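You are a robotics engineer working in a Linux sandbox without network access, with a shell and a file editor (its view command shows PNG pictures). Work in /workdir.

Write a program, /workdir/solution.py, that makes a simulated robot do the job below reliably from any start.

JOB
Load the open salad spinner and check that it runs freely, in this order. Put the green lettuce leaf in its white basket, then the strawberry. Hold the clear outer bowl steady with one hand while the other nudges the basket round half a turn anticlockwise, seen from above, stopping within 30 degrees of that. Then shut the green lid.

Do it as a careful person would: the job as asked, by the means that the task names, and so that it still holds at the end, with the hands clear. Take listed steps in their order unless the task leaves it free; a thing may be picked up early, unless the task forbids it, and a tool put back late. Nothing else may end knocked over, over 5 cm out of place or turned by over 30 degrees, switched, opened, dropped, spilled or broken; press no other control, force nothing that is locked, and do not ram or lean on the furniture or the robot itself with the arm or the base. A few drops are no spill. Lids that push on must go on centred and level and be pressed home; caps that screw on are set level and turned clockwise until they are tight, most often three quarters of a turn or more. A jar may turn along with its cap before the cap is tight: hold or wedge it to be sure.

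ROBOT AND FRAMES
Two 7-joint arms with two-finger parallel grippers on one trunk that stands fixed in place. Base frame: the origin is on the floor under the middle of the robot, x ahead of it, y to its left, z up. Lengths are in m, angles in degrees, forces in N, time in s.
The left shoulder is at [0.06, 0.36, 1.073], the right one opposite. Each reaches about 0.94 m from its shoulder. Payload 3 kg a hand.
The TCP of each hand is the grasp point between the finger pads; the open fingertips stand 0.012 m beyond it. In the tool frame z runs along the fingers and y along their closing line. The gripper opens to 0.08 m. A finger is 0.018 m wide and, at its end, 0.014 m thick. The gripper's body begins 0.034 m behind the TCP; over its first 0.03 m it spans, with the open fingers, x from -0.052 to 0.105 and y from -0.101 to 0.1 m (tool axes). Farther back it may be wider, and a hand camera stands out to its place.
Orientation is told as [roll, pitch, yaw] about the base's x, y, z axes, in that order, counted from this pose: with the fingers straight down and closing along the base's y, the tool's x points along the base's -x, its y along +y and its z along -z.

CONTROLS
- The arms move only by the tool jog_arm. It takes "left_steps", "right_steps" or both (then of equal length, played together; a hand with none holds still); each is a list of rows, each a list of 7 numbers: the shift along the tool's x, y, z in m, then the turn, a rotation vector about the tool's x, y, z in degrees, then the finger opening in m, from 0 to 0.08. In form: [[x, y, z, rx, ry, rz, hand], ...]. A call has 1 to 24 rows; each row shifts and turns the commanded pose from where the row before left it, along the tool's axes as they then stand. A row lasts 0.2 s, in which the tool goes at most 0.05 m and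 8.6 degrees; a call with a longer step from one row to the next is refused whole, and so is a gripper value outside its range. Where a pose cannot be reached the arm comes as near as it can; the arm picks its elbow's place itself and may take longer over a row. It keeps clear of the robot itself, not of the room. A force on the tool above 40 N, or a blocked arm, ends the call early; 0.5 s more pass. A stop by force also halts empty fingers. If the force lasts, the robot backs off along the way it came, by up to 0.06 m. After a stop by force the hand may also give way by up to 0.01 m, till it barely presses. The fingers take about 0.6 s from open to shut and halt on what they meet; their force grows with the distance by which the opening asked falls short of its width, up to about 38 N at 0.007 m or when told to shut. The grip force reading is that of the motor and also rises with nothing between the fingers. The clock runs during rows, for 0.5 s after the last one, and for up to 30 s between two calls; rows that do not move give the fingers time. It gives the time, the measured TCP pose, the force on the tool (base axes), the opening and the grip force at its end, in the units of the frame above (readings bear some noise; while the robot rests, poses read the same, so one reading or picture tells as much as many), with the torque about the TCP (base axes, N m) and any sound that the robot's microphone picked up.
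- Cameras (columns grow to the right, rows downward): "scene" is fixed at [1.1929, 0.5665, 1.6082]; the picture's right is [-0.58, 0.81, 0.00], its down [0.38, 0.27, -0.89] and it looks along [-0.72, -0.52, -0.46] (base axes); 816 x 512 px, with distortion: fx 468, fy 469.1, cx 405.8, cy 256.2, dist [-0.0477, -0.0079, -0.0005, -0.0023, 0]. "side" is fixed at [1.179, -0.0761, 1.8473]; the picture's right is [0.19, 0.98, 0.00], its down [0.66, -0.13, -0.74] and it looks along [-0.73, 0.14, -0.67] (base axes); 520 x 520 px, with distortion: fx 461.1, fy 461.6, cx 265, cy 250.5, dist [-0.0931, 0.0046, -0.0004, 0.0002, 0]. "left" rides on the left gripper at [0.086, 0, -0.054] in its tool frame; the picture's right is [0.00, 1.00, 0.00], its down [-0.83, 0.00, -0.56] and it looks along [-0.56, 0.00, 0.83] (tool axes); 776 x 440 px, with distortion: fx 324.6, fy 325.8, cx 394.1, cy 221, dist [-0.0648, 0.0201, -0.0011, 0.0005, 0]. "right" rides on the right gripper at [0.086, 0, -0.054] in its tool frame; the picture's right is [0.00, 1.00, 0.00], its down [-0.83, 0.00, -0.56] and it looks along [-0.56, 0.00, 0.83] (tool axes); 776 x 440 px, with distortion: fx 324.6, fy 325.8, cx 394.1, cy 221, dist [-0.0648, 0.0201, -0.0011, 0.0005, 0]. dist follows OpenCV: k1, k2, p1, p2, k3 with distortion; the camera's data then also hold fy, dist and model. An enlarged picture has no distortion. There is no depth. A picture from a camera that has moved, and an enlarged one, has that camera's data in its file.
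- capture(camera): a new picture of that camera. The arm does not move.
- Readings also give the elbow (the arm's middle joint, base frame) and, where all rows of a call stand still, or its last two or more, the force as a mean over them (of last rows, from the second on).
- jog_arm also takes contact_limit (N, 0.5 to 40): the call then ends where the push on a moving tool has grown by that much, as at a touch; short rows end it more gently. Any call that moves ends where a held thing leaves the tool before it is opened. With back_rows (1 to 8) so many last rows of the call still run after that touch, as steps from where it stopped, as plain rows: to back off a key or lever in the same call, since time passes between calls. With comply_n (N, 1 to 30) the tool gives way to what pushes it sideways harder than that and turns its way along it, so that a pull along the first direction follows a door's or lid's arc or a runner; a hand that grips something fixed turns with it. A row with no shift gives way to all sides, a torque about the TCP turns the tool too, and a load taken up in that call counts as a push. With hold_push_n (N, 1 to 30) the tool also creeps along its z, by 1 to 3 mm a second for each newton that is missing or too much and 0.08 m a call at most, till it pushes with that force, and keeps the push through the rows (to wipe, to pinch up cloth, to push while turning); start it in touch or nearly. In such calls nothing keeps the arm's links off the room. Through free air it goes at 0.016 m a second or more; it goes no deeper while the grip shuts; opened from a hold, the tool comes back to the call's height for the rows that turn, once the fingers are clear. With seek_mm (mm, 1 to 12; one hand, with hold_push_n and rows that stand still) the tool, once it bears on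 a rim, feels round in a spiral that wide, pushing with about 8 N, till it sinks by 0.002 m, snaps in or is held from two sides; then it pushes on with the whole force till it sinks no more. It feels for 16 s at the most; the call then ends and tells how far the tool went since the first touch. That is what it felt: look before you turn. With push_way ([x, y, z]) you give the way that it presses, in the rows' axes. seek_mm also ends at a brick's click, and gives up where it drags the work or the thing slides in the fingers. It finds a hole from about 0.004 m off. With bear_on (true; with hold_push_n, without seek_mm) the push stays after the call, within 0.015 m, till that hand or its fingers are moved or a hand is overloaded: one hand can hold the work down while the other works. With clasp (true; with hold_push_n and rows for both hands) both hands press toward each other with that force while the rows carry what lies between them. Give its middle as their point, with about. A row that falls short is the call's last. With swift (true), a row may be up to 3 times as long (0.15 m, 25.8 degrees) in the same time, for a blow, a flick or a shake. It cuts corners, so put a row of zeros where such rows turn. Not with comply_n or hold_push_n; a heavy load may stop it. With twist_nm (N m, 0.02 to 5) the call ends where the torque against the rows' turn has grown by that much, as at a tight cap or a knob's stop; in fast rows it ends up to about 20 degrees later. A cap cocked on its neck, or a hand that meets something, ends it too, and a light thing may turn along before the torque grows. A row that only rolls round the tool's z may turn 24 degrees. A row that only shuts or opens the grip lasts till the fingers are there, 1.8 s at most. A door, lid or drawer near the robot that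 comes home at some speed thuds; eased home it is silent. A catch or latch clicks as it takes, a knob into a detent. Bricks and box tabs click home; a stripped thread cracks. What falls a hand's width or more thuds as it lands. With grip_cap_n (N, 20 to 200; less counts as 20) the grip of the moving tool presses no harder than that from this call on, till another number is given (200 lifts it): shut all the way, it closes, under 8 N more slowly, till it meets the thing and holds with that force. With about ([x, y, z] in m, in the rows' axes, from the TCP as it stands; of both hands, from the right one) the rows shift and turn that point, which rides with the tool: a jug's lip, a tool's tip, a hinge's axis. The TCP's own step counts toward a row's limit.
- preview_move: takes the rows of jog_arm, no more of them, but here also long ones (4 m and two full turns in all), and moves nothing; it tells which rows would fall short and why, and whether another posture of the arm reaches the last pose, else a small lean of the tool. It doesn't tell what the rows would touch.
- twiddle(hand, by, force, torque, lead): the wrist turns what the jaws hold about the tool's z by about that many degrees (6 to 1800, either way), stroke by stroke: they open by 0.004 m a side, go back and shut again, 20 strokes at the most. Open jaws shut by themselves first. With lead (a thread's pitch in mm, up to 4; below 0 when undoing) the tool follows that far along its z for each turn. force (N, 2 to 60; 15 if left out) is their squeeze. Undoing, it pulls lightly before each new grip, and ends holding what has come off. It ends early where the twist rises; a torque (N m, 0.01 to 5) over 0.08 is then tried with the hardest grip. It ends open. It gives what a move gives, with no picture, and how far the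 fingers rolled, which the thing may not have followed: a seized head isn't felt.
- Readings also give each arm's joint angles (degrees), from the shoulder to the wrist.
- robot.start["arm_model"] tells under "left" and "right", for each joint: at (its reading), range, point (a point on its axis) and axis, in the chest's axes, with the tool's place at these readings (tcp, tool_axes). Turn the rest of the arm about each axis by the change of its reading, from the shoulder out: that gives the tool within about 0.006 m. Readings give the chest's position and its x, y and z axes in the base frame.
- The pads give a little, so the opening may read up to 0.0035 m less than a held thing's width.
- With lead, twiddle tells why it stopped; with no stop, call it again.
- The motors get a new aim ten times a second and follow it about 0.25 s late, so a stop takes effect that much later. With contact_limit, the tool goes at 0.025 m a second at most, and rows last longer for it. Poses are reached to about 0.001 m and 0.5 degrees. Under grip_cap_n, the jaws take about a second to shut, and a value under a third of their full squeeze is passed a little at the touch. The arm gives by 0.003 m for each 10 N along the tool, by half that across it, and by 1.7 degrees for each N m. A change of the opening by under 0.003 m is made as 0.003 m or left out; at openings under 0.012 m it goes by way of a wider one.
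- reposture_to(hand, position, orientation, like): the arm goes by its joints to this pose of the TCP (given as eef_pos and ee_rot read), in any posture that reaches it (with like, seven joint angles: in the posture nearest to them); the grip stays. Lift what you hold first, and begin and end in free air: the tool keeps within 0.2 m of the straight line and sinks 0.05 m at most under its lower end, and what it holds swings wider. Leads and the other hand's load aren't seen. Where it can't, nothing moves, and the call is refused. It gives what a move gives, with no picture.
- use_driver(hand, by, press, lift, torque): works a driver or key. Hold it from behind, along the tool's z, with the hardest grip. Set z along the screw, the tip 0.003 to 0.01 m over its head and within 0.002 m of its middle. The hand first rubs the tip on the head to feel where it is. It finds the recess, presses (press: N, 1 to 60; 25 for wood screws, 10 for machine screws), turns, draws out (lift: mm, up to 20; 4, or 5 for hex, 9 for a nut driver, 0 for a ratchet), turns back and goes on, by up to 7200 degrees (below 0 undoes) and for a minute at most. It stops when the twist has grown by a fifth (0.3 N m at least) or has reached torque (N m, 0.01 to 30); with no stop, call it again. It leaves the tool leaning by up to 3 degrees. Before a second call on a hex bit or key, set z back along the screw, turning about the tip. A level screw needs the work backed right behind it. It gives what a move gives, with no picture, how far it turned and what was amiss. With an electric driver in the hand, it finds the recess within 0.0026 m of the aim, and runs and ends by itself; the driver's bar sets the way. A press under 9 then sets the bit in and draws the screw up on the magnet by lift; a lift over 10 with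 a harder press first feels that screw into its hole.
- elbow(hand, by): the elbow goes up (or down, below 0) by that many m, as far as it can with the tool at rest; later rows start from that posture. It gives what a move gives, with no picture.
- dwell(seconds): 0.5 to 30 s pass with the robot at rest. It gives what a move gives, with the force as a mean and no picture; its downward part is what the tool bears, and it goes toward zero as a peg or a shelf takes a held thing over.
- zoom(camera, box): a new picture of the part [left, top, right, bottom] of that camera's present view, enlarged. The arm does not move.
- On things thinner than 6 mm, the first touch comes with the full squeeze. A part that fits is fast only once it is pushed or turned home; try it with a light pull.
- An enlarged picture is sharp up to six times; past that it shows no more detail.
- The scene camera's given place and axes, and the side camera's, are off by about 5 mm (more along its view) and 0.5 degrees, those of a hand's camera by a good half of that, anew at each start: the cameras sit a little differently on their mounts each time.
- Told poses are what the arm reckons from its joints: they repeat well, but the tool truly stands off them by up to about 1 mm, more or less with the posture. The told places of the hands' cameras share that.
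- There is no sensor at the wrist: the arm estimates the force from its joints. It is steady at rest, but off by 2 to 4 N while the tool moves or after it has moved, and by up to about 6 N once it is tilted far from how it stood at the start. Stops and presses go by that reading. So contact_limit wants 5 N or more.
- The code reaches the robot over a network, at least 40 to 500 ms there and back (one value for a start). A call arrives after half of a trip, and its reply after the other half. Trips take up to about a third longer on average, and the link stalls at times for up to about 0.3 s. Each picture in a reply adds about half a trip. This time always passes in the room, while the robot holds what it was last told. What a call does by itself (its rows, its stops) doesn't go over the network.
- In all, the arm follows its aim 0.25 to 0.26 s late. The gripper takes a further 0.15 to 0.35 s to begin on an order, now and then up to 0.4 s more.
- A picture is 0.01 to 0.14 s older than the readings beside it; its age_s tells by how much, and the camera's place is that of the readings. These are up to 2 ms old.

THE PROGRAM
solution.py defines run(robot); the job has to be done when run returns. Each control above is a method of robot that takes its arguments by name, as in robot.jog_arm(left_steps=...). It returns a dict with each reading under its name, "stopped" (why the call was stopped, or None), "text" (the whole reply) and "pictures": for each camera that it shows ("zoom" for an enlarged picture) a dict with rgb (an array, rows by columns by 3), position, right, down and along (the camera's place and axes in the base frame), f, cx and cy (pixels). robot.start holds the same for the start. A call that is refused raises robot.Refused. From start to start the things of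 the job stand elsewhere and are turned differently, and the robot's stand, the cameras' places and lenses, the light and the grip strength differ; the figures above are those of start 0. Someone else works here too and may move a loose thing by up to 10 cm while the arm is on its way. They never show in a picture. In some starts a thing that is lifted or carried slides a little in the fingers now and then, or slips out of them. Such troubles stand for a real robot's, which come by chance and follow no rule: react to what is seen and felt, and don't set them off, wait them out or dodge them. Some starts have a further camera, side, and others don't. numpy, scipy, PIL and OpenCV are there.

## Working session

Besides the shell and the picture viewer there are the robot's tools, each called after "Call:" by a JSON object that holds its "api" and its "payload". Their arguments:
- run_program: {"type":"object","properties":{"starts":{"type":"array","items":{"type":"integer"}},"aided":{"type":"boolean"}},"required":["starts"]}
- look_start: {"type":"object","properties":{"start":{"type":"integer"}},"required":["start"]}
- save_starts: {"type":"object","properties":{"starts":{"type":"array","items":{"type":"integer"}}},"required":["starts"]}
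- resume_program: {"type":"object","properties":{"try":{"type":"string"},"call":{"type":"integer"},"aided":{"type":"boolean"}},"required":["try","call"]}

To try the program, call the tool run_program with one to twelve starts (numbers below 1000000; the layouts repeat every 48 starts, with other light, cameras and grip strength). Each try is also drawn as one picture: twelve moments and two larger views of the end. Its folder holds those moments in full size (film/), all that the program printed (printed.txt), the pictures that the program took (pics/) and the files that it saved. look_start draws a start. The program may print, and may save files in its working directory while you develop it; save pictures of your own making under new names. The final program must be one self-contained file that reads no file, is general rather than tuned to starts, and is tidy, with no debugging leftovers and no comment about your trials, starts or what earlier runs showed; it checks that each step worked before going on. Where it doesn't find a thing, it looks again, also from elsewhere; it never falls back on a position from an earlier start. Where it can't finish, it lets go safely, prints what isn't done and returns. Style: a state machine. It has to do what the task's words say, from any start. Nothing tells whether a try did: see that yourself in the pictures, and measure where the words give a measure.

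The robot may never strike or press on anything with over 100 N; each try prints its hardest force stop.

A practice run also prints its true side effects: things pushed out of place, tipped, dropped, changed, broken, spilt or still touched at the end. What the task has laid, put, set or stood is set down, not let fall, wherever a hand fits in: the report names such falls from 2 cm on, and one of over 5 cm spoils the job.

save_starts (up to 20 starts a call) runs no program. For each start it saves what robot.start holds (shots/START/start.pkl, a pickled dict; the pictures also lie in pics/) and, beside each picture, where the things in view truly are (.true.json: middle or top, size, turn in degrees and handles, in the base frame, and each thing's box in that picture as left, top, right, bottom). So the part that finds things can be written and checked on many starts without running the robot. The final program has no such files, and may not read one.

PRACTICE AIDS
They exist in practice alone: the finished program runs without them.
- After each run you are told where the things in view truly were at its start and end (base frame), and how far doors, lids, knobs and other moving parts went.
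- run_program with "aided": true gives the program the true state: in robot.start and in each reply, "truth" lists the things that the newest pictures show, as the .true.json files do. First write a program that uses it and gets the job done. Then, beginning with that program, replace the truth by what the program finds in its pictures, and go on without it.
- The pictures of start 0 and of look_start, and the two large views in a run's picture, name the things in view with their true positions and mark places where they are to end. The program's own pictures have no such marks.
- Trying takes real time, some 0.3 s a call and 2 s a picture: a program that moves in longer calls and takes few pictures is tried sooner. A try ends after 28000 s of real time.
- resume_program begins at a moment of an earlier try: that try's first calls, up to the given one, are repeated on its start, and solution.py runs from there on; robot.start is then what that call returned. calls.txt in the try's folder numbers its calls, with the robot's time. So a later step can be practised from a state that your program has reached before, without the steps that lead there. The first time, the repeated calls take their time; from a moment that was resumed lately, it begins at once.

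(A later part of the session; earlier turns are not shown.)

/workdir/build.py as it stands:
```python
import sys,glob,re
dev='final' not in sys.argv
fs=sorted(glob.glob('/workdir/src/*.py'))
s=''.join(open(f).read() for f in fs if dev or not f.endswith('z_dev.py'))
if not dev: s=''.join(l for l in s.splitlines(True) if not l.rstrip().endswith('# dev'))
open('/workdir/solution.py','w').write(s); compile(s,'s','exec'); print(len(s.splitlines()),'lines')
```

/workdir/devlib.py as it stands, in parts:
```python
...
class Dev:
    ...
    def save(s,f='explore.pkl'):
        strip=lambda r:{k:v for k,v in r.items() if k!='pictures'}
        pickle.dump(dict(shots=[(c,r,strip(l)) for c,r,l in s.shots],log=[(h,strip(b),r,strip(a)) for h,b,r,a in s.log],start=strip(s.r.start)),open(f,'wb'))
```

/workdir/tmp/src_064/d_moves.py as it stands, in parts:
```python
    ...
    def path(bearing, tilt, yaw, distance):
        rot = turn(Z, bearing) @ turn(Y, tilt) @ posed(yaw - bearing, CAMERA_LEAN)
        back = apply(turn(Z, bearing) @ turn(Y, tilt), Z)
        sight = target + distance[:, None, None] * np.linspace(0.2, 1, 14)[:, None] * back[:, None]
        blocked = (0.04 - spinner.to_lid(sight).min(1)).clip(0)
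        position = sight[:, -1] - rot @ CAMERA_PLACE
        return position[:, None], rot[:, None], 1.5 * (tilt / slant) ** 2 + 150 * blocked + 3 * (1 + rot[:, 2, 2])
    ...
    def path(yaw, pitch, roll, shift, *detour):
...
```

View /workdir/tmp/v1007.png

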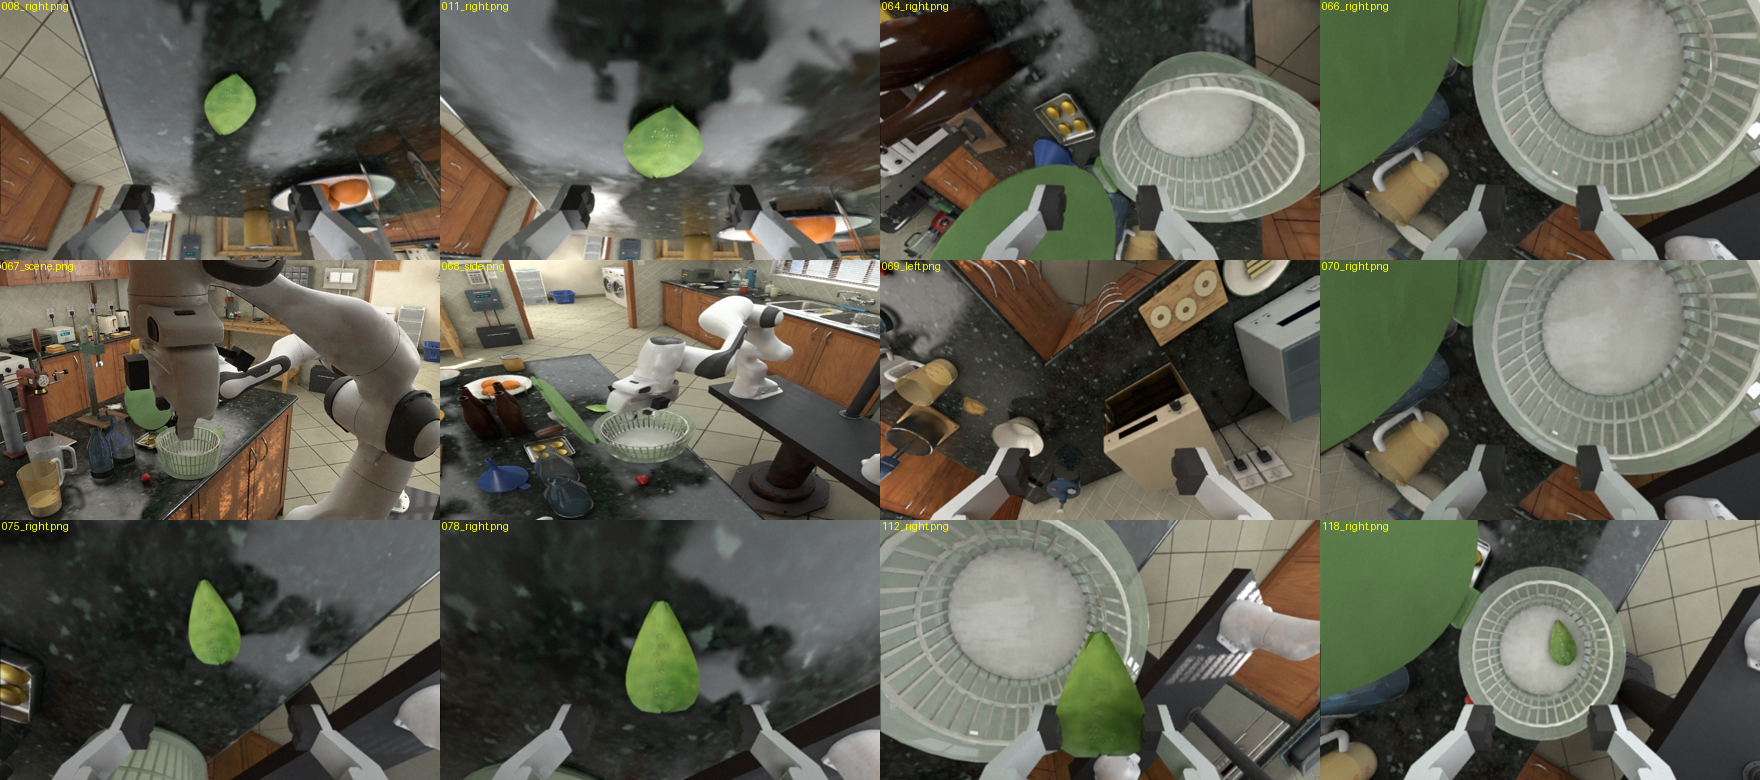

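Call:
{"api": "run_program", "payload": {"starts": [1012,1013,1014,1015,1016,1017,1018,1019,1020,1021,1022,1023]}}

```text
start 1012: the program ran to its end; ended at 344 s after 184 calls; force stops 0; side effects: none; picture: runs/065_start1012/film.png
truly, at the start (base frame, m): lettuce leaf middle [0.766, -0.307, 0.904], turned 139.0 degrees; salad spinner basket top [0.681, 0.028, 0.916], turned 81.0 degrees; strawberry middle [0.588, 0.298, 0.914], turned -34.0 degrees; salad spinner middle [0.674, 0.029, 0.964], turned 81.0 degrees; salad spinner basket middle [0.681, 0.028, 0.947], turned to -0.0 degrees (shut 0.0, open 360.0); salad spinner lid middle [0.51, 0.054, 1.158], turned to 105.0 degrees (shut 0.0, open 105.0); salad spinner crank middle [0.475, 0.059, 1.103], turned to -0.0 degrees (shut 0.0, open 360.0)
truly, at the end (base frame, m): lettuce leaf middle [0.697, -0.014, 0.92], turned -71.0 degrees; salad spinner basket top [0.684, 0.028, 0.916], turned -97.0 degrees; salad spinner middle [0.677, 0.03, 0.964], turned 81.0 degrees; salad spinner basket middle [0.684, 0.028, 0.947], turned to 181.7 degrees (shut 0.0, open 360.0); salad spinner lid middle [0.686, 0.028, 1.029], turned to -0.0 degrees (shut 0.0, open 105.0)
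truly, parts that move: salad spinner basket turns from 0 (shut) to 360 (open) degrees: -0 at the start, -0.2 to 181.5 on the way, 181.5 at the end; salad spinner lid turns from 0 (shut) to 105 (open) degrees: 105 at the start, -0 to 105 on the way, -0 at the end; salad spinner crank turns from 0 (shut) to 360 (open) degrees: -0 at the start, -0.1 to -0 on the way, 0 at the end; cutlery top drawer slides from 0 (shut) to 380 (open) mm: 0 at the start, 0 to 0 on the way, 0 at the end; salad spinner basket turns from 0 (shut) to 360 (open) degrees: 181.5 at the start, 181.5 to 181.8 on the way, 181.8 at the end; salad spinner basket turns from 0 (shut) to 360 (open) degrees: 181.8 at the start, 181.8 to 181.8 on the way, 181.8 at the end; salad spinner basket turns from 0 (shut) to 360 (open) degrees: 181.7 at the start, 181.7 to 181.7 on the way, 181.7 at the end; salad spinner basket turns from 0 (shut) to 360 (open) degrees: 181.7 at the start, 181.7 to 181.7 on the way, 181.7 at the end
shut: the left arm took another posture
The job is done.

start 1013: the program ran to its end; ended at 325 s after 152 calls; force stops 0; side effects: none; picture: runs/065_start1013/film.png
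truly, at the start (base frame, m): lettuce leaf middle [0.535, -0.169, 0.904], turned -31.0 degrees; salad spinner basket top [0.633, 0.054, 0.916], turned -106.0 degrees; strawberry middle [0.805, 0.34, 0.914], turned 140.0 degrees; salad spinner middle [0.64, 0.052, 0.964], turned -106.0 degrees; salad spinner basket middle [0.633, 0.054, 0.947], turned to 0.0 degrees (shut 0.0, open 360.0); salad spinner lid middle [0.799, 0.006, 1.158], turned to 105.0 degrees (shut 0.0, open 105.0)
truly, at the end (base frame, m): lettuce leaf middle [0.617, 0.017, 0.92], turned 64.0 degrees; salad spinner basket top [0.629, 0.057, 0.916], turned 70.0 degrees; salad spinner middle [0.636, 0.055, 0.964], turned -106.0 degrees; salad spinner basket middle [0.629, 0.057, 0.947], turned to 176.5 degrees (shut 0.0, open 360.0); salad spinner lid middle [0.627, 0.058, 1.029], turned to -0.0 degrees (shut 0.0, open 105.0)
truly, parts that move: salad spinner basket turns from 0 (shut) to 360 (open) degrees: 0 at the start, 0 to 0 on the way, -0 at the end; salad spinner lid turns from 0 (shut) to 105 (open) degrees: 105 at the start, -0 to 105 on the way, -0 at the end; salad spinner crank turns from 0 (shut) to 360 (open) degrees: 0 at the start, -0.1 to 0.2 on the way, 0.1 at the end; basin cupboard left door turns from 0 (shut) to 102 (open) degrees: 0 at the start, 0 to 0 on the way, 0 at the end; cutlery top drawer slides from 0 (shut) to 380 (open) mm: 0 at the start, 0 to 0 on the way, 0 at the end; cutlery second drawer slides from 0 (shut) to 380 (open) mm: 0 at the start, 0 to 0 on the way, 0 at the end; salad spinner basket turns from 0 (shut) to 360 (open) degrees: -0.1 at the start, -0.1 to 176.8 on the way, 176.7 at the end; salad spinner basket turns from 0 (shut) to 360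 (open) degrees: 176.6 at the start, 176.5 to 176.6 on the way, 176.5 at the end
The job is done.

start 1014: the program ran to its end; ended at 363 s after 198 calls; force stops 0; side effects: none; picture: runs/065_start1014/film.png
truly, at the start (base frame, m): lettuce leaf middle [0.746, -0.283, 0.904], turned -88.0 degrees; salad spinner basket top [0.623, -0.04, 0.916], turned 171.0 degrees; strawberry middle [0.536, 0.235, 0.914], turned -175.0 degrees; salad spinner middle [0.622, -0.047, 0.964], turned 171.0 degrees; salad spinner basket middle [0.623, -0.04, 0.947], turned to 0.0 degrees (shut 0.0, open 360.0); salad spinner lid middle [0.597, -0.211, 1.158], turned to 105.0 degrees (shut 0.0, open 105.0); salad spinner crank middle [0.591, -0.246, 1.103], turned to -0.0 degrees (shut 0.0, open 360.0)
truly, at the end (base frame, m): lettuce leaf middle [0.641, -0.024, 0.92], turned -12.0 degrees; salad spinner middle [0.622, -0.048, 0.964], turned 170.0 degrees; salad spinner basket middle [0.623, -0.041, 0.947], turned to 182.6 degrees (shut 0.0, open 360.0); salad spinner lid middle [0.624, -0.039, 1.029], turned to -0.0 degrees (shut 0.0, open 105.0); food dehydrator heat dial middle [0.11, 0.866, 1.137], turned to 0.0 degrees (shut 0.0, open 180.0)
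truly, parts that move: salad spinner basket turns from 0 (shut) to 360 (open) degrees: 0 at the start, -0.5 to 182.6 on the way, 182.6 at the end; salad spinner lid turns from 0 (shut) to 105 (open) degrees: 105 at the start, -0 to 105 on the way, -0 at the end; salad spinner crank turns from 0 (shut) to 360 (open) degrees: -0 at the start, -0 to -0 on the way, -0 at the end; food dehydrator heat dial turns from 0 (shut) to 180 (open) degrees: 0 at the start, 0 to 0 on the way, 0 at the end; citrus press ram slides from -2 (shut) to 64 (open) mm: -0 at the start, -0 to -0 on the way, -0 at the end; cutlery top drawer slides from 0 (shut) to 380 (open) mm: 0 at the start, 0 to 0 on the way, 0 at the end; salad spinner basket turns from 0 (shut) to 360 (open) degrees: 182.5 at the start, 182.5 to 182.5 on the way, 182.5 at the end; salad spinner basket turns from 0 (shut) to 360 (open) degrees: 182.6 at the start, 182.6 to 182.6 on the way, 182.6 at the end
pick: the right arm took another posture
The job is done.

start 1015: the program ran to its end; ended at 310 s after 166 calls; force stops 0; side effects: none; picture: runs/065_start1015/film.png
truly, at the start (base frame, m): lettuce leaf middle [0.683, -0.415, 0.904], turned -78.0 degrees; salad spinner basket top [0.807, 0.116, 0.916], turned 83.0 degrees; strawberry middle [0.793, 0.397, 0.914], turned 125.0 degrees; salad spinner middle [0.8, 0.117, 0.964], turned 83.0 degrees; salad spinner basket middle [0.807, 0.116, 0.947], turned to 0.0 degrees (shut 0.0, open 360.0); salad spinner lid middle [0.636, 0.139, 1.158], turned to 105.0 degrees (shut 0.0, open 105.0); salad spinner crank middle [0.6, 0.143, 1.103], turned to -0.0 degrees (shut 0.0, open 360.0)
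truly, at the end (base frame, m): lettuce leaf middle [0.843, 0.152, 0.92], turned -169.0 degrees; salad spinner basket top [0.812, 0.113, 0.916], turned -106.0 degrees; strawberry middle [0.811, 0.129, 0.931], turned -21.0 degrees; salad spinner middle [0.805, 0.115, 0.964], turned 81.0 degrees; salad spinner basket middle [0.812, 0.113, 0.947], turned to 173.0 degrees (shut 0.0, open 360.0); salad spinner lid middle [0.814, 0.113, 1.029], turned to -0.0 degrees (shut 0.0, open 105.0); food dehydrator heat dial middle [0.21, 0.916, 1.137], turned to 0.0 degrees (shut 0.0, open 180.0)
truly, parts that move: salad spinner basket turns from 0 (shut) to 360 (open) degrees: 0 at the start, 0 to 172.3 on the way, 172.1 at the end; salad spinner lid turns from 0 (shut) to 105 (open) degrees: 105 at the start, -0 to 105 on the way, -0 at the end; salad spinner crank turns from 0 (shut) to 360 (open) degrees: -0 at the start, -0.3 to -0 on the way, -0.3 at the end; food dehydrator heat dial turns from 0 (shut) to 180 (open) degrees: 0 at the start, 0 to 0 on the way, 0 at the end; cutlery top drawer slides from 0 (shut) to 380 (open) mm: 0 at the start, 0 to 0 on the way, 0 at the end; soda maker locking bolt slides from 0 (shut) to 22 (open) mm: 0 at the start, 0 to 0 on the way, 0 at the end; food dehydrator door turns from 0 (shut) to 110 (open) degrees: 0 at the start, 0 to 0 on the way, 0 at the end; cutlery second drawer slides from 0 (shut) to 380 (open) mm: 0 at the start, 0 to 0 on the way, 0 at the end
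pick: the lettuce leaf has been moved
The job is done.

start 1016: the program ran to its end; ended at 298 s after 152 calls; force stops 0; side effects: none; picture: runs/065_start1016/film.png
truly, at the start (base frame, m): lettuce leaf middle [0.557, -0.333, 0.904], turned 147.0 degrees; salad spinner basket top [0.669, 0.039, 0.916], turned 169.0 degrees; strawberry middle [0.622, 0.523, 0.914], turned 170.0 degrees; salad spinner middle [0.668, 0.032, 0.964], turned 169.0 degrees; salad spinner basket middle [0.669, 0.039, 0.947], turned to -0.0 degrees (shut 0.0, open 360.0); salad spinner lid middle [0.637, -0.131, 1.158], turned to 105.0 degrees (shut 0.0, open 105.0)
truly, at the end (base frame, m): lettuce leaf middle [0.697, 0.077, 0.92], turned 50.0 degrees; salad spinner basket top [0.67, 0.045, 0.916], turned -14.0 degrees; salad spinner middle [0.669, 0.037, 0.964], turned 170.0 degrees; salad spinner basket middle [0.67, 0.045, 0.947], turned to 176.0 degrees (shut 0.0, open 360.0); salad spinner lid middle [0.67, 0.047, 1.029], turned to -0.0 degrees (shut 0.0, open 105.0)
truly, parts that move: salad spinner basket turns from 0 (shut) to 360 (open) degrees: -0 at the start, -0.2 to 175.5 on the way, 175.5 at the end; salad spinner lid turns from 0 (shut) to 105 (open) degrees: 105 at the start, -0 to 105 on the way, -0 at the end; salad spinner crank turns from 0 (shut) to 360 (open) degrees: -0 at the start, -0.1 to -0 on the way, -0.1 at the end; cutlery top drawer slides from 0 (shut) to 380 (open) mm: 0 at the start, 0 to 0 on the way, 0 at the end; food dehydrator heat dial turns from 0 (shut) to 180 (open) degrees: 0 at the start, 0 to 0 on the way, 0 at the end; food dehydrator door turns from 0 (shut) to 110 (open) degrees: 0 at the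 start, 0 to 0 on the way, 0 at the end; cutlery second drawer slides from 0 (shut) to 380 (open) mm: 0 at the start, 0 to 0 on the way, 0 at the end; salad spinner basket turns from 0 (shut) to 360 (open) degrees: 176 at the start, 176 to 176 on the way, 176 at the end
The job is done.

start 1017: the program ran to its end; ended at 302 s after 163 calls; force stops 0; side effects: none; picture: runs/065_start1017/film.png
truly, at the start (base frame, m): lettuce leaf middle [0.707, -0.292, 0.904], turned -170.0 degrees; salad spinner basket top [0.726, 0.035, 0.916], turned -39.0 degrees; strawberry middle [0.583, 0.401, 0.914], turned 37.0 degrees; salad spinner middle [0.731, 0.041, 0.964], turned -39.0 degrees; salad spinner basket middle [0.726, 0.035, 0.947], turned to -0.0 degrees (shut 0.0, open 360.0); salad spinner lid middle [0.834, 0.17, 1.158], turned to 105.0 degrees (shut 0.0, open 105.0)
truly, at the end (base frame, m): lettuce leaf middle [0.713, -0.001, 0.92], turned -119.0 degrees; salad spinner middle [0.73, 0.038, 0.964], turned -39.0 degrees; salad spinner basket middle [0.725, 0.033, 0.947], turned to 179.2 degrees (shut 0.0, open 360.0); salad spinner lid middle [0.724, 0.031, 1.029], turned to -0.0 degrees (shut 0.0, open 105.0)
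truly, parts that move: salad spinner basket turns from 0 (shut) to 360 (open) degrees: -0 at the start, -0.2 to 179.8 on the way, 179.4 at the end; salad spinner lid turns from 0 (shut) to 105 (open) degrees: 105 at the start, -0 to 105 on the way, -0 at the end; cutlery top drawer slides from 0 (shut) to 380 (open) mm: 0 at the start, 0 to 0 on the way, 0 at the end; cutlery second drawer slides from 0 (shut) to 380 (open) mm: 0 at the start, 0 to 0 on the way, 0 at the end; soda maker locking bolt slides from 0 (shut) to 22 (open) mm: 0 at the start, 0 to 0 on the way, 0 at the end; soda maker ram slides from -2 (shut) to 51 (open) mm: 0 at the start, 0 to 0 on the way, 0 at the end; soda maker lever turns from 0 (shut) to 100 (open) degrees: 0 at the start, 0 to 0 on the way, 0 at the end; bottle capper ram slides from -2 (shut) to 54 (open) mm: -0 at the start, -0 to -0 on the way, -0 at the end
The job is done.

start 1018: the program ran to its end; ended at 354 s after 208 calls; force stops 0; side effects: leaf was dropped, not set down; picture: runs/065_start1018/film.png
truly, at the start (base frame, m): lettuce leaf middle [0.553, -0.31, 0.904], turned 113.0 degrees; salad spinner basket top [0.649, -0.029, 0.916], turned 38.0 degrees; strawberry middle [0.518, 0.229, 0.914], turned 103.0 degrees; salad spinner middle [0.644, -0.023, 0.964], turned 38.0 degrees; salad spinner basket middle [0.649, -0.029, 0.947], turned to -0.0 degrees (shut 0.0, open 360.0); salad spinner lid middle [0.542, 0.107, 1.158], turned to 105.0 degrees (shut 0.0, open 105.0); salad spinner crank middle [0.52, 0.135, 1.103], turned to -0.0 degrees (shut 0.0, open 360.0)
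truly, at the end (base frame, m): lettuce leaf middle [0.644, -0.068, 0.92], turned 117.0 degrees; salad spinner middle [0.646, -0.025, 0.964], turned 38.0 degrees; salad spinner basket middle [0.65, -0.031, 0.947], turned to 177.2 degrees (shut 0.0, open 360.0); salad spinner lid middle [0.652, -0.032, 1.029], turned to -0.0 degrees (shut 0.0, open 105.0)
truly, parts that move: salad spinner basket turns from 0 (shut) to 360 (open) degrees: -0 at the start, -0.5 to -0 on the way, -0.5 at the end; salad spinner lid turns from 0 (shut) to 105 (open) degrees: 105 at the start, -0 to 105 on the way, -0 at the end; salad spinner crank turns from 0 (shut) to 360 (open) degrees: -0 at the start, -0 to 0.1 on the way, 0.1 at the end; cutlery top drawer slides from 0 (shut) to 380 (open) mm: 0 at the start, 0 to 0 on the way, 0 at the end; cutlery second drawer slides from 0 (shut) to 380 (open) mm: 0 at the start, 0 to 0 on the way, 0 at the end; soda maker locking bolt slides from 0 (shut) to 22 (open) mm: 0 at the start, 0 to 0 on the way, 0 at the end; salad spinner basket turns from 0 (shut) to 360 (open) degrees: -0.5 at the start, -0.5 to 177.4 on the way, 177.3 at the end; salad spinner basket turns from 0 (shut) to 360 (open) degrees: 177.2 at the start, 177.2 to 177.2 on the way, 177.2 at the end
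place: the lettuce leaf has slipped out
pick: the strawberry has been moved
The job is done.

start 1019: the program ran to its end; ended at 310 s after 164 calls; force stops 0; side effects: none; picture: runs/065_start1019/film.png
truly, at the start (base frame, m): lettuce leaf middle [0.678, -0.366, 0.904], turned 23.0 degrees; salad spinner basket top [0.632, -0.023, 0.916], turned 91.0 degrees; strawberry middle [0.554, 0.161, 0.914], turned 70.0 degrees; salad spinner middle [0.624, -0.023, 0.964], turned 91.0 degrees; salad spinner basket middle [0.632, -0.023, 0.947], turned to 0.0 degrees (shut 0.0, open 360.0); salad spinner lid middle [0.459, -0.026, 1.158], turned to 105.0 degrees (shut 0.0, open 105.0); salad spinner crank middle [0.423, -0.027, 1.103], turned to 0.0 degrees (shut 0.0, open 360.0)
truly, at the end (base frame, m): lettuce leaf middle [0.632, -0.037, 0.92], turned -153.0 degrees; salad spinner middle [0.63, -0.025, 0.964], turned 90.0 degrees; salad spinner basket middle [0.638, -0.025, 0.947], turned to 176.1 degrees (shut 0.0, open 360.0); salad spinner lid middle [0.64, -0.025, 1.029], turned to -0.0 degrees (shut 0.0, open 105.0)
truly, parts that move: salad spinner basket turns from 0 (shut) to 360 (open) degrees: 0 at the start, 0 to 0.1 on the way, 0.1 at the end; salad spinner lid turns from 0 (shut) to 105 (open) degrees: 105 at the start, -0 to 105 on the way, -0 at the end; salad spinner crank turns from 0 (shut) to 360 (open) degrees: 0 at the start, -0.2 to 0 on the way, -0.2 at the end; cutlery top drawer slides from 0 (shut) to 380 (open) mm: 0 at the start, 0 to 0 on the way, 0 at the end; cutlery second drawer slides from 0 (shut) to 380 (open) mm: 0 at the start, 0 to 0 on the way, 0 at the end; salad spinner basket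 turns from 0 (shut) to 360 (open) degrees: 0.1 at the start, 0.1 to 0.1 on the way, 0.1 at the end; salad spinner basket turns from 0 (shut) to 360 (open) degrees: 0.1 at the start, -0.4 to 176.2 on the way, 176.2 at the end; salad spinner basket turns from 0 (shut) to 360 (open) degrees: 176.2 at the start, 176.2 to 176.2 on the way, 176.2 at the end
The job is done.

start 1020: the program ran to its end; ended at 423 s after 189 calls; force stops 0; side effects: none; picture: runs/065_start1020/film.png
truly, at the start (base frame, m): lettuce leaf middle [0.776, -0.225, 0.904], turned 149.0 degrees; salad spinner basket top [0.663, 0.057, 0.916], turned 99.0 degrees; strawberry middle [0.733, 0.329, 0.914], turned 82.0 degrees; salad spinner middle [0.656, 0.056, 0.964], turned 99.0 degrees; salad spinner basket middle [0.663, 0.057, 0.947], turned to -0.0 degrees (shut 0.0, open 360.0); salad spinner lid middle [0.492, 0.031, 1.158], turned to 105.0 degrees (shut 0.0, open 105.0); salad spinner crank middle [0.457, 0.025, 1.103], turned to -0.0 degrees (shut 0.0, open 360.0)
truly, at the end (base frame, m): lettuce leaf middle [0.697, 0.081, 0.92], turned -145.0 degrees; strawberry middle [0.668, 0.071, 0.933], turned -99.0 degrees; salad spinner middle [0.66, 0.054, 0.964], turned 98.0 degrees; salad spinner basket middle [0.668, 0.056, 0.947], turned to 182.3 degrees (shut 0.0, open 360.0); salad spinner lid middle [0.669, 0.056, 1.029], turned to -0.0 degrees (shut 0.0, open 105.0)
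truly, parts that move: salad spinner basket turns from 0 (shut) to 360 (open) degrees: -0 at the start, -0.4 to -0 on the way, -0.4 at the end; salad spinner lid turns from 0 (shut) to 105 (open) degrees: 105 at the start, -0 to 105 on the way, -0 at the end; salad spinner crank turns from 0 (shut) to 360 (open) degrees: -0 at the start, -0.4 to -0 on the way, -0.4 at the end; cutlery top drawer slides from 0 (shut) to 380 (open) mm: 0 at the start, 0 to 0 on the way, 0 at the end; salad spinner basket turns from 0 (shut) to 360 (open) degrees: -0.3 at the start, -0.4 to -0.3 on the way, -0.4 at the end; salad spinner basket turns from 0 (shut) to 360 (open) degrees: -0.4 at the start, -0.6 to 182.4 on the way, 182.4 at the end; salad spinner basket turns from 0 (shut) to 360 (open) degrees: 60.4 at the start, 60.4 to 182.4 on the way, 182.4 at the end; salad spinner basket turns from 0 (shut) to 360 (open) degrees: 182.3 at the start, 182.3 to 182.3 on the way, 182.3 at the end
pick: the strawberry has been moved
The job is done.

start 1021: the program ran to its end; ended at 358 s after 204 calls; force stops 0; side effects: none; picture: runs/065_start1021/film.png
truly, at the start (base frame, m): lettuce leaf middle [0.805, -0.265, 0.904], turned 96.0 degrees; salad spinner basket top [0.781, -0.065, 0.916], turned -177.0 degrees; strawberry middle [0.683, 0.195, 0.914], turned 88.0 degrees; salad spinner middle [0.781, -0.072, 0.964], turned -177.0 degrees; salad spinner basket middle [0.781, -0.065, 0.947], turned to -0.0 degrees (shut 0.0, open 360.0); salad spinner lid middle [0.791, -0.238, 1.158], turned to 105.0 degrees (shut 0.0, open 105.0)
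truly, at the end (base frame, m): strawberry middle [0.794, -0.032, 0.93], turned 86.0 degrees; salad spinner middle [0.781, -0.072, 0.964], turned -179.0 degrees; salad spinner basket middle [0.781, -0.065, 0.947], turned to 181.2 degrees (shut 0.0, open 360.0); salad spinner lid middle [0.781, -0.063, 1.029], turned to -0.0 degrees (shut 0.0, open 105.0); food dehydrator heat dial middle [0.16, 0.816, 1.137], turned to 0.0 degrees (shut 0.0, open 180.0)
truly, parts that move: salad spinner basket turns from 0 (shut) to 360 (open) degrees: -0 at the start, -0 to 181.2 on the way, 181.2 at the end; salad spinner lid turns from 0 (shut) to 105 (open) degrees: 105 at the start, -0 to 105 on the way, -0 at the end; salad spinner crank turns from 0 (shut) to 360 (open) degrees: -0 at the start, -0 to 0.2 on the way, 0.2 at the end; cutlery top drawer slides from 0 (shut) to 380 (open) mm: 0 at the start, 0 to 0 on the way, 0 at the end; cutlery second drawer slides from 0 (shut) to 380 (open) mm: 0 at the start, 0 to 0 on the way, 0 at the end; soda maker locking bolt slides from 0 (shut) to 22 (open) mm: 0 at the start, 0 to 0 on the way, 0 at the end; salad spinner basket turns from 0 (shut) to 360 (open) degrees: 0 at the start, -0.2 to 180.7 on the way, 180.7 at the end; soda maker vent button slides from 0 (shut) to 3 (open) mm: -0 at the start, -0 to -0 on the way, -0 at the end
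The job is done.

start 1022: the program ran to its end; ended at 291 s after 152 calls; force stops 0; side effects: none; picture: runs/065_start1022/film.png
truly, at the start (base frame, m): lettuce leaf middle [0.552, -0.157, 0.904], turned 94.0 degrees; salad spinner basket top [0.614, 0.11, 0.916], turned 94.0 degrees; strawberry middle [0.731, 0.312, 0.914], turned 108.0 degrees; salad spinner middle [0.607, 0.109, 0.964], turned 94.0 degrees; salad spinner basket middle [0.614, 0.11, 0.947], turned to -0.0 degrees (shut 0.0, open 360.0); salad spinner lid middle [0.442, 0.097, 1.158], turned to 105.0 degrees (shut 0.0, open 105.0); salad spinner crank middle [0.406, 0.094, 1.103], turned to -0.0 degrees (shut 0.0, open 360.0)
truly, at the end (base frame, m): lettuce leaf middle [0.628, 0.067, 0.92], turned -85.0 degrees; salad spinner basket top [0.62, 0.108, 0.916], turned -86.0 degrees; strawberry middle [0.643, 0.133, 0.93], turned -123.0 degrees; salad spinner middle [0.613, 0.108, 0.964], turned 94.0 degrees; salad spinner basket middle [0.62, 0.108, 0.947], turned to 180.7 degrees (shut 0.0, open 360.0); salad spinner lid middle [0.622, 0.108, 1.029], turned to -0.0 degrees (shut 0.0, open 105.0)
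truly, parts that move: salad spinner basket turns from 0 (shut) to 360 (open) degrees: -0 at the start, -0 to -0 on the way, -0 at the end; salad spinner lid turns from 0 (shut) to 105 (open) degrees: 105 at the start, -0 to 105 on the way, -0 at the end; salad spinner crank turns from 0 (shut) to 360 (open) degrees: -0 at the start, -0 to 0.4 on the way, 0.4 at the end; basin cupboard left door turns from 0 (shut) to 102 (open) degrees: 0 at the start, 0 to 0 on the way, 0 at the end; cutlery top drawer slides from 0 (shut) to 380 (open) mm: 0 at the start, 0 to 0 on the way, 0 at the end; salad spinner basket turns from 0 (shut) to 360 (open) degrees: 0.1 at the start, 0.1 to 0.1 on the way, 0.1 at the end; salad spinner basket turns from 0 (shut) to 360 (open) degrees: 0 at the start, -0.1 to 180.6 on the way, 180.4 at the end; salad spinner basket turns from 0 (shut) to 360 (open) degrees: 180.5 at the start, 180.5 to 180.5 on the way, 180.5 at the end
The job is done.

start 1023: the program ran to its end; ended at 300 s after 163 calls; force stops 0; side effects: none; picture: runs/065_start1023/film.png
truly, at the start (base frame, m): lettuce leaf middle [0.624, -0.222, 0.904], turned 60.0 degrees; salad spinner basket top [0.627, 0.016, 0.916], turned 3.0 degrees; strawberry middle [0.604, 0.363, 0.914], turned 158.0 degrees; salad spinner middle [0.627, 0.023, 0.964], turned 3.0 degrees; salad spinner basket middle [0.627, 0.016, 0.947], turned to -0.0 degrees (shut 0.0, open 360.0); salad spinner lid middle [0.618, 0.189, 1.158], turned to 105.0 degrees (shut 0.0, open 105.0); salad spinner crank middle [0.616, 0.224, 1.103], turned to -0.0 degrees (shut 0.0, open 360.0)
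truly, at the end (base frame, m): lettuce leaf middle [0.66, -0.013, 0.92], turned -40.0 degrees; salad spinner basket top [0.627, 0.013, 0.916], turned -178.0 degrees; salad spinner middle [0.627, 0.021, 0.964], turned 3.0 degrees; salad spinner basket middle [0.627, 0.013, 0.947], turned to 178.6 degrees (shut 0.0, open 360.0); salad spinner lid middle [0.627, 0.011, 1.029], turned to -0.0 degrees (shut 0.0, open 105.0)
truly, parts that move: salad spinner basket turns from 0 (shut) to 360 (open) degrees: -0 at the start, -0 to 0.2 on the way, 0.2 at the end; salad spinner lid turns from 0 (shut) to 105 (open) degrees: 105 at the start, -0 to 105 on the way, -0 at the end; salad spinner crank turns from 0 (shut) to 360 (open) degrees: -0 at the start, -0 to 0.1 on the way, 0.1 at the end; cutlery top drawer slides from 0 (shut) to 380 (open) mm: 0 at the start, 0 to 0 on the way, 0 at the end; cutlery second drawer slides from 0 (shut) to 380 (open) mm: 0 at the start, 0 to 0 on the way, 0 at the end; salad spinner basket turns from 0 (shut) to 360 (open) degrees: 0.1 at the start, 0.1 to 178.6 on the way, 178.6 at the end; salad spinner basket turns from 0 (shut) to 360 (open) degrees: 0.1 at the start, 0.1 to 178.6 on the way, 178.6 at the end
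The job is done.
```

```bash
cd /workdir; head -75 runs/065_start1018/calls.txt | tail -36 | cut -c1-230; ls runs/065_start1018/pics | grep png | tr '\n' ' '; python - <<'E'
import glob,os
from PIL import Image, ImageDraw
fs=[f for f in sorted(glob.glob('runs/065_start1018/pics/*.png')) if not os.path.basename(f).startswith('000')][:12]
W,H=440,260; S=Image.new('RGB',(W*4,H*3))
for i,f in enumerate(fs):
    im=Image.open(f).convert('RGB').resize((W,H)); ImageDraw.Draw(im).text((2,0),os.path.basename(f),fill='yellow'); S.paste(im,(i%4*W,i//4*H))
S.save('tmp/v1018.png')
E
```

```text
40 57.9 s reposture_to
41 58.0 s capture
42 59.2 s reposture_to
43 59.3 s capture
44 62.3 s reposture_to
45 63.4 s reposture_to
46 63.5 s capture
47 68.7 s reposture_to
48 71.1 s reposture_to
49 72.7 s reposture_to
50 74.3 s jog_arm
51 76.5 s reposture_to
52 78.3 s reposture_to
53 79.7 s reposture_to
54 81.4 s reposture_to
55 81.5 s capture
56 84.2 s reposture_to
57 84.2 s capture
58 88.1 s jog_arm
59 88.2 s capture
60 89.8 s jog_arm
61 91.6 s jog_arm
62 91.6 s capture
63 91.8 s capture
64 91.8 s capture
65 92.0 s capture
66 95.4 s reposture_to
67 96.8 s reposture_to
68 98.2 s reposture_to
69 99.7 s reposture_to
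70 101.1 s reposture_to
71 101.2 s capture
72 107.5 s jog_arm
73 109.2 s reposture_to
74 111.0 s reposture_to
75 111.1 s capture
000_left.png 000_right.png 000_scene.png 000_side.png 008_right.png 010_right.png 044_right.png 045_scene.png 046_side.png 047_left.png 048_right.png 051_right.png 053_right.png 057_right.png 069_left.png 071_left.png 074_left.png 077_scene.png 078_side.png 079_left.png 080_right.png 087_left.png 092_left.png 096_left.png 098_left.png 138_left.png 140_left.png 142_left.png 145_left.png 147_left.png 150_left.png 156_left.png 168_right.png 213_right.png 224_right.png 234_scene.png 235_side.png 236_left.png 237_right.png 240_right.png 
```

View /workdir/tmp/v1018.png

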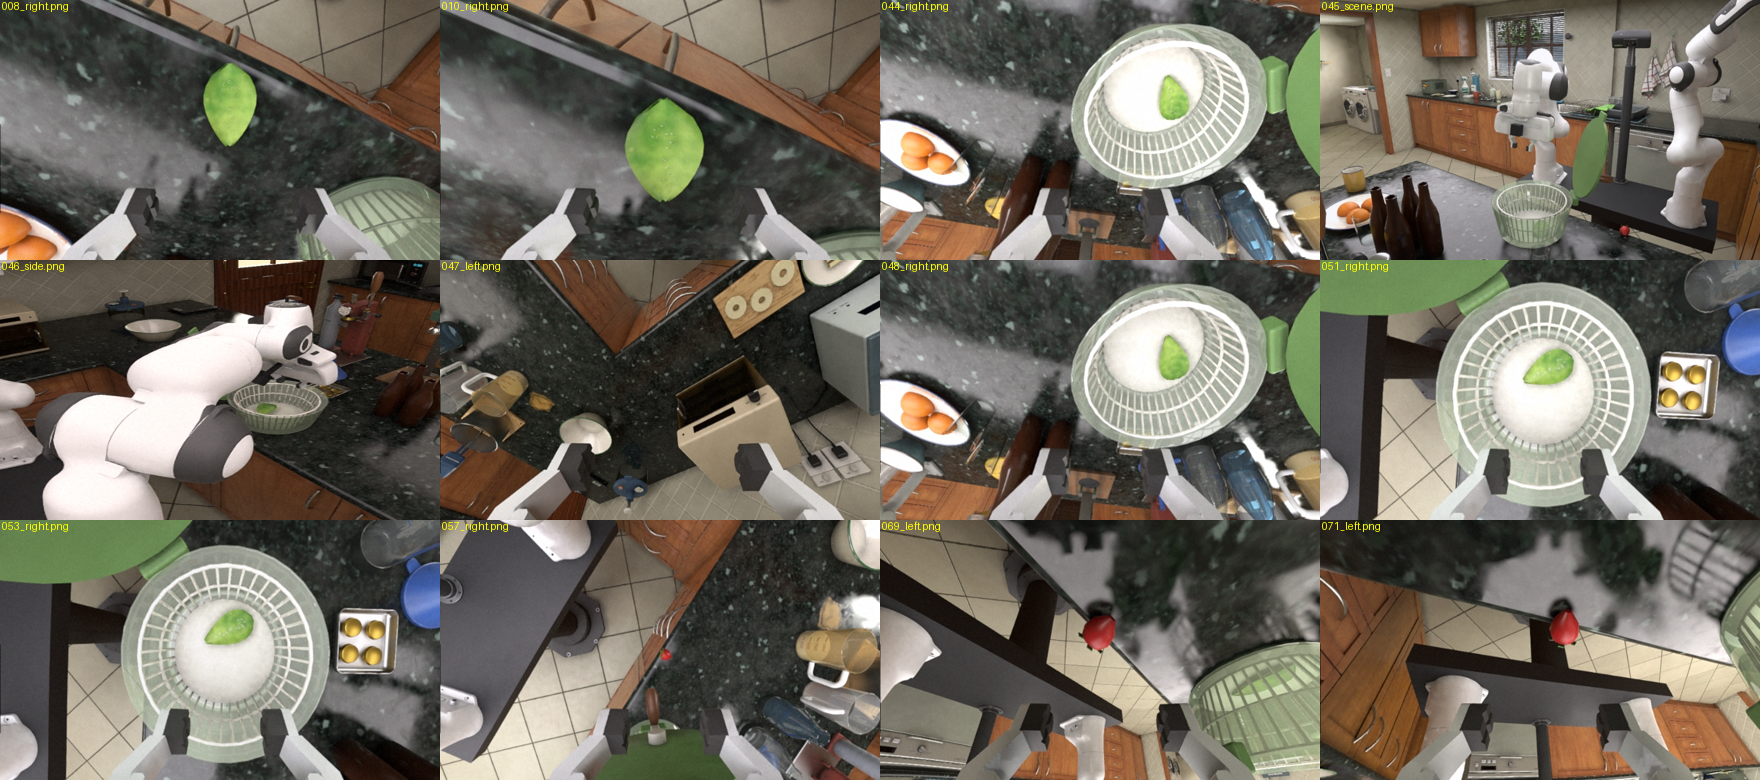

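```bash
cd /workdir && python build.py && grep -c "slipped out" runs/05[2-9]_*/printed.txt runs/06*/printed.txt | grep -v ":0"; ls -d runs/05[2-9]_* runs/06* | wc -l
```

```text
1598 lines
runs/052_start40/printed.txt:1
runs/053_start487/printed.txt:1
runs/053_start496/printed.txt:1
runs/053_start501/printed.txt:2
runs/058_start558/printed.txt:1
runs/060_start789/printed.txt:1
runs/062_start933/printed.txt:1
runs/064_start1007/printed.txt:1
runs/065_start1018/printed.txt:1
89
```

Call:
{"api": "run_program", "payload": {"starts": [1018,1007], "aided": true}}

```text
start 1018: the program ran to its end; ended at 382 s after 214 calls; force stops 0; side effects: none; picture: runs/066_start1018/film.png
truly, at the start (base frame, m): lettuce leaf middle [0.553, -0.31, 0.904], turned 113.0 degrees; salad spinner basket top [0.649, -0.029, 0.916], turned 38.0 degrees; strawberry middle [0.518, 0.229, 0.914], turned 103.0 degrees; salad spinner middle [0.644, -0.023, 0.964], turned 38.0 degrees; salad spinner basket middle [0.649, -0.029, 0.947], turned to -0.0 degrees (shut 0.0, open 360.0); salad spinner lid middle [0.542, 0.107, 1.158], turned to 105.0 degrees (shut 0.0, open 105.0); salad spinner crank middle [0.52, 0.135, 1.103], turned to -0.0 degrees (shut 0.0, open 360.0)
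truly, at the end (base frame, m): lettuce leaf middle [0.649, -0.068, 0.92], turned -70.0 degrees; salad spinner basket top [0.648, -0.03, 0.916], turned -139.0 degrees; salad spinner middle [0.643, -0.024, 0.964], turned 36.0 degrees; salad spinner basket middle [0.648, -0.03, 0.947], turned to 184.6 degrees (shut 0.0, open 360.0); salad spinner lid middle [0.649, -0.031, 1.029], turned to -0.0 degrees (shut 0.0, open 105.0)
truly, parts that move: salad spinner basket turns from 0 (shut) to 360 (open) degrees: -0 at the start, -0.1 to -0 on the way, -0.1 at the end; salad spinner lid turns from 0 (shut) to 105 (open) degrees: 105 at the start, -0 to 105 on the way, -0 at the end; salad spinner crank turns from 0 (shut) to 360 (open) degrees: -0 at the start, -0.1 to 0.2 on the way, 0.2 at the end; cutlery top drawer slides from 0 (shut) to 380 (open) mm: 0 at the start, 0 to 0 on the way, 0 at the end; cutlery second drawer slides from 0 (shut) to 380 (open) mm: 0 at the start, 0 to 0 on the way, 0 at the end; salad spinner basket turns from 0 (shut) to 360 (open) degrees: -0.1 at the start, -0.1 to 184.6 on the way, 184.6 at the end; salad spinner basket turns from 0 (shut) to 360 (open) degrees: 184.6 at the start, 184.6 to 184.6 on the way, 184.6 at the end; salad spinner basket turns from 0 (shut) to 360 (open) degrees: 184.6 at the start, 184.6 to 184.6 on the way, 184.6 at the end
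0.0584  1.3095] off [-0.4 -0.6  0.2] F [ 2.8 -1.   0.2] gap 0.0620/0.0620 0.1 N 
    lid angle 0.0
STATE retire 375.6
       378.0 right repost at [ 0.6149 -0.3516  1.3762] off [ 1.1  1.4 -0.5] F [ 1.2 -1.7  1.2] gap 0.0620/0.0620 0.0 N 
       380.3 right repost at [ 0.451  -0.5544  1.4311] off [ 0.9  0.5 -0.2] F [0.7 0.9 1.3] gap 0.0620/0.0620 0.0 N 
       381.8 right repost at [ 0.2386 -0.6129  1.4675] off [0.7 1.  0.5] F [2.9 1.1 1.2] gap 0.0620/0.0620 0.0 N 
The job is done.
                                                                                                                                                                                                                                                                                                                                                                                                                                                                                                                                                                                                                                                                                                                                                                                                                                                                                                                                                                                                                                                                                                                                                                                                                                                                                                                                                                                                                                                                                                                                                                                                                                                                                                                                                                                                                                                                                                                                                                            
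STATES survey pick recover survey pick place inspect pick place inspect hold nudge inspect shut check_lid retire

start 1007: the program ran to its end; ended at 334 s after 164 calls; force stops 0; side effects: none; picture: runs/066_start1007/film.png
truly, at the start (base frame, m): lettuce leaf middle [0.696, -0.393, 0.904], turned 7.0 degrees; salad spinner basket top [0.651, 0.02, 0.916], turned -90.0 degrees; strawberry middle [0.727, 0.185, 0.914], turned 170.0 degrees; salad spinner middle [0.659, 0.02, 0.964], turned -90.0 degrees; salad spinner basket middle [0.651, 0.02, 0.947], turned to -0.0 degrees (shut 0.0, open 360.0); salad spinner lid middle [0.824, 0.02, 1.158], turned to 105.0 degrees (shut 0.0, open 105.0)
truly, at the end (base frame, m): lettuce leaf middle [0.621, -0.007, 0.92], turned 12.0 degrees; salad spinner basket top [0.648, 0.019, 0.916], turned 88.0 degrees; strawberry middle [0.683, 0.038, 0.93], turned 47.0 degrees; salad spinner middle [0.655, 0.019, 0.964], turned -90.0 degrees; salad spinner basket middle [0.648, 0.019, 0.947], turned to 178.4 degrees (shut 0.0, open 360.0); salad spinner lid middle [0.646, 0.019, 1.029], turned to -0.0 degrees (shut 0.0, open 105.0)
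truly, parts that move: salad spinner basket turns from 0 (shut) to 360 (open) degrees: -0 at the start, -0.1 to 178.6 on the way, 178.5 at the end; salad spinner lid turns from 0 (shut) to 105 (open) degrees: 105 at the start, -0 to 105 on the way, -0 at the end; salad spinner crank turns from 0 (shut) to 360 (open) degrees: -0 at the start, -0 to 0.1 on the way, 0.1 at the end; cutlery top drawer slides from 0 (shut) to 380 (open) mm: 0 at the start, 0 to 0 on the way, 0 at the end; salad spinner basket turns from 0 (shut) to 360 (open) degrees: 0 at the start, 0 to 178.5 on the way, 178.5 at the end; soda maker locking bolt slides from 0 (shut) to 22 (open) mm: 0 at the start, 0 to 0 on the way, 0 at the end; bottle capper ram slides from -2 (shut) to 54 (open) mm: -0 at the start, -0 to -0 on the way, -0 at the end; salad spinner basket turns from 0 (shut) to 360 (open) degrees: 178.4 at the start, 178.4 to 178.4 on the way, 178.4 at the end
 0.0 N 
    lid angle 0.0
STATE retire 326.4
       328.7 left repost at [0.6094 0.3581 1.3767] off [-1.   1.  -0.4] F [ 0.5 -2.   0.5] gap 0.0618/0.0618 0.0 N 
    POSTURE asked [ -4.   1.  11.  75. -18.  98. -64.] got [  6.   1.   2.  75. -18.  98. -64.]
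       331.4 left repost at [0.4453 0.5607 1.4306] off [ 0.6 -0.7 -0.3] F [-0.5 -1.4  0.5] gap 0.0618/0.0618 0.0 N 
       333.4 left repost at [0.2381 0.6136 1.4671] off [ 0.3 -0.3 -0.2] F [ 1.2 -0.2  0.2] gap 0.0618/0.0618 0.1 N 
The job is done.
                                                                                                                                                                                                                                                                                                                                                                                                                                                                                                                                                                                                                                                                                                                                                                                                                                                                                                                                                                                                                                                                                                                                                                                                                                                                                                                                                                                                                                                                                                                                                                                                                                                                                                                                                                                                                                                                                                                                                                            
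STATES survey pick place inspect pick place inspect hold nudge inspect shut check_lid retire
```

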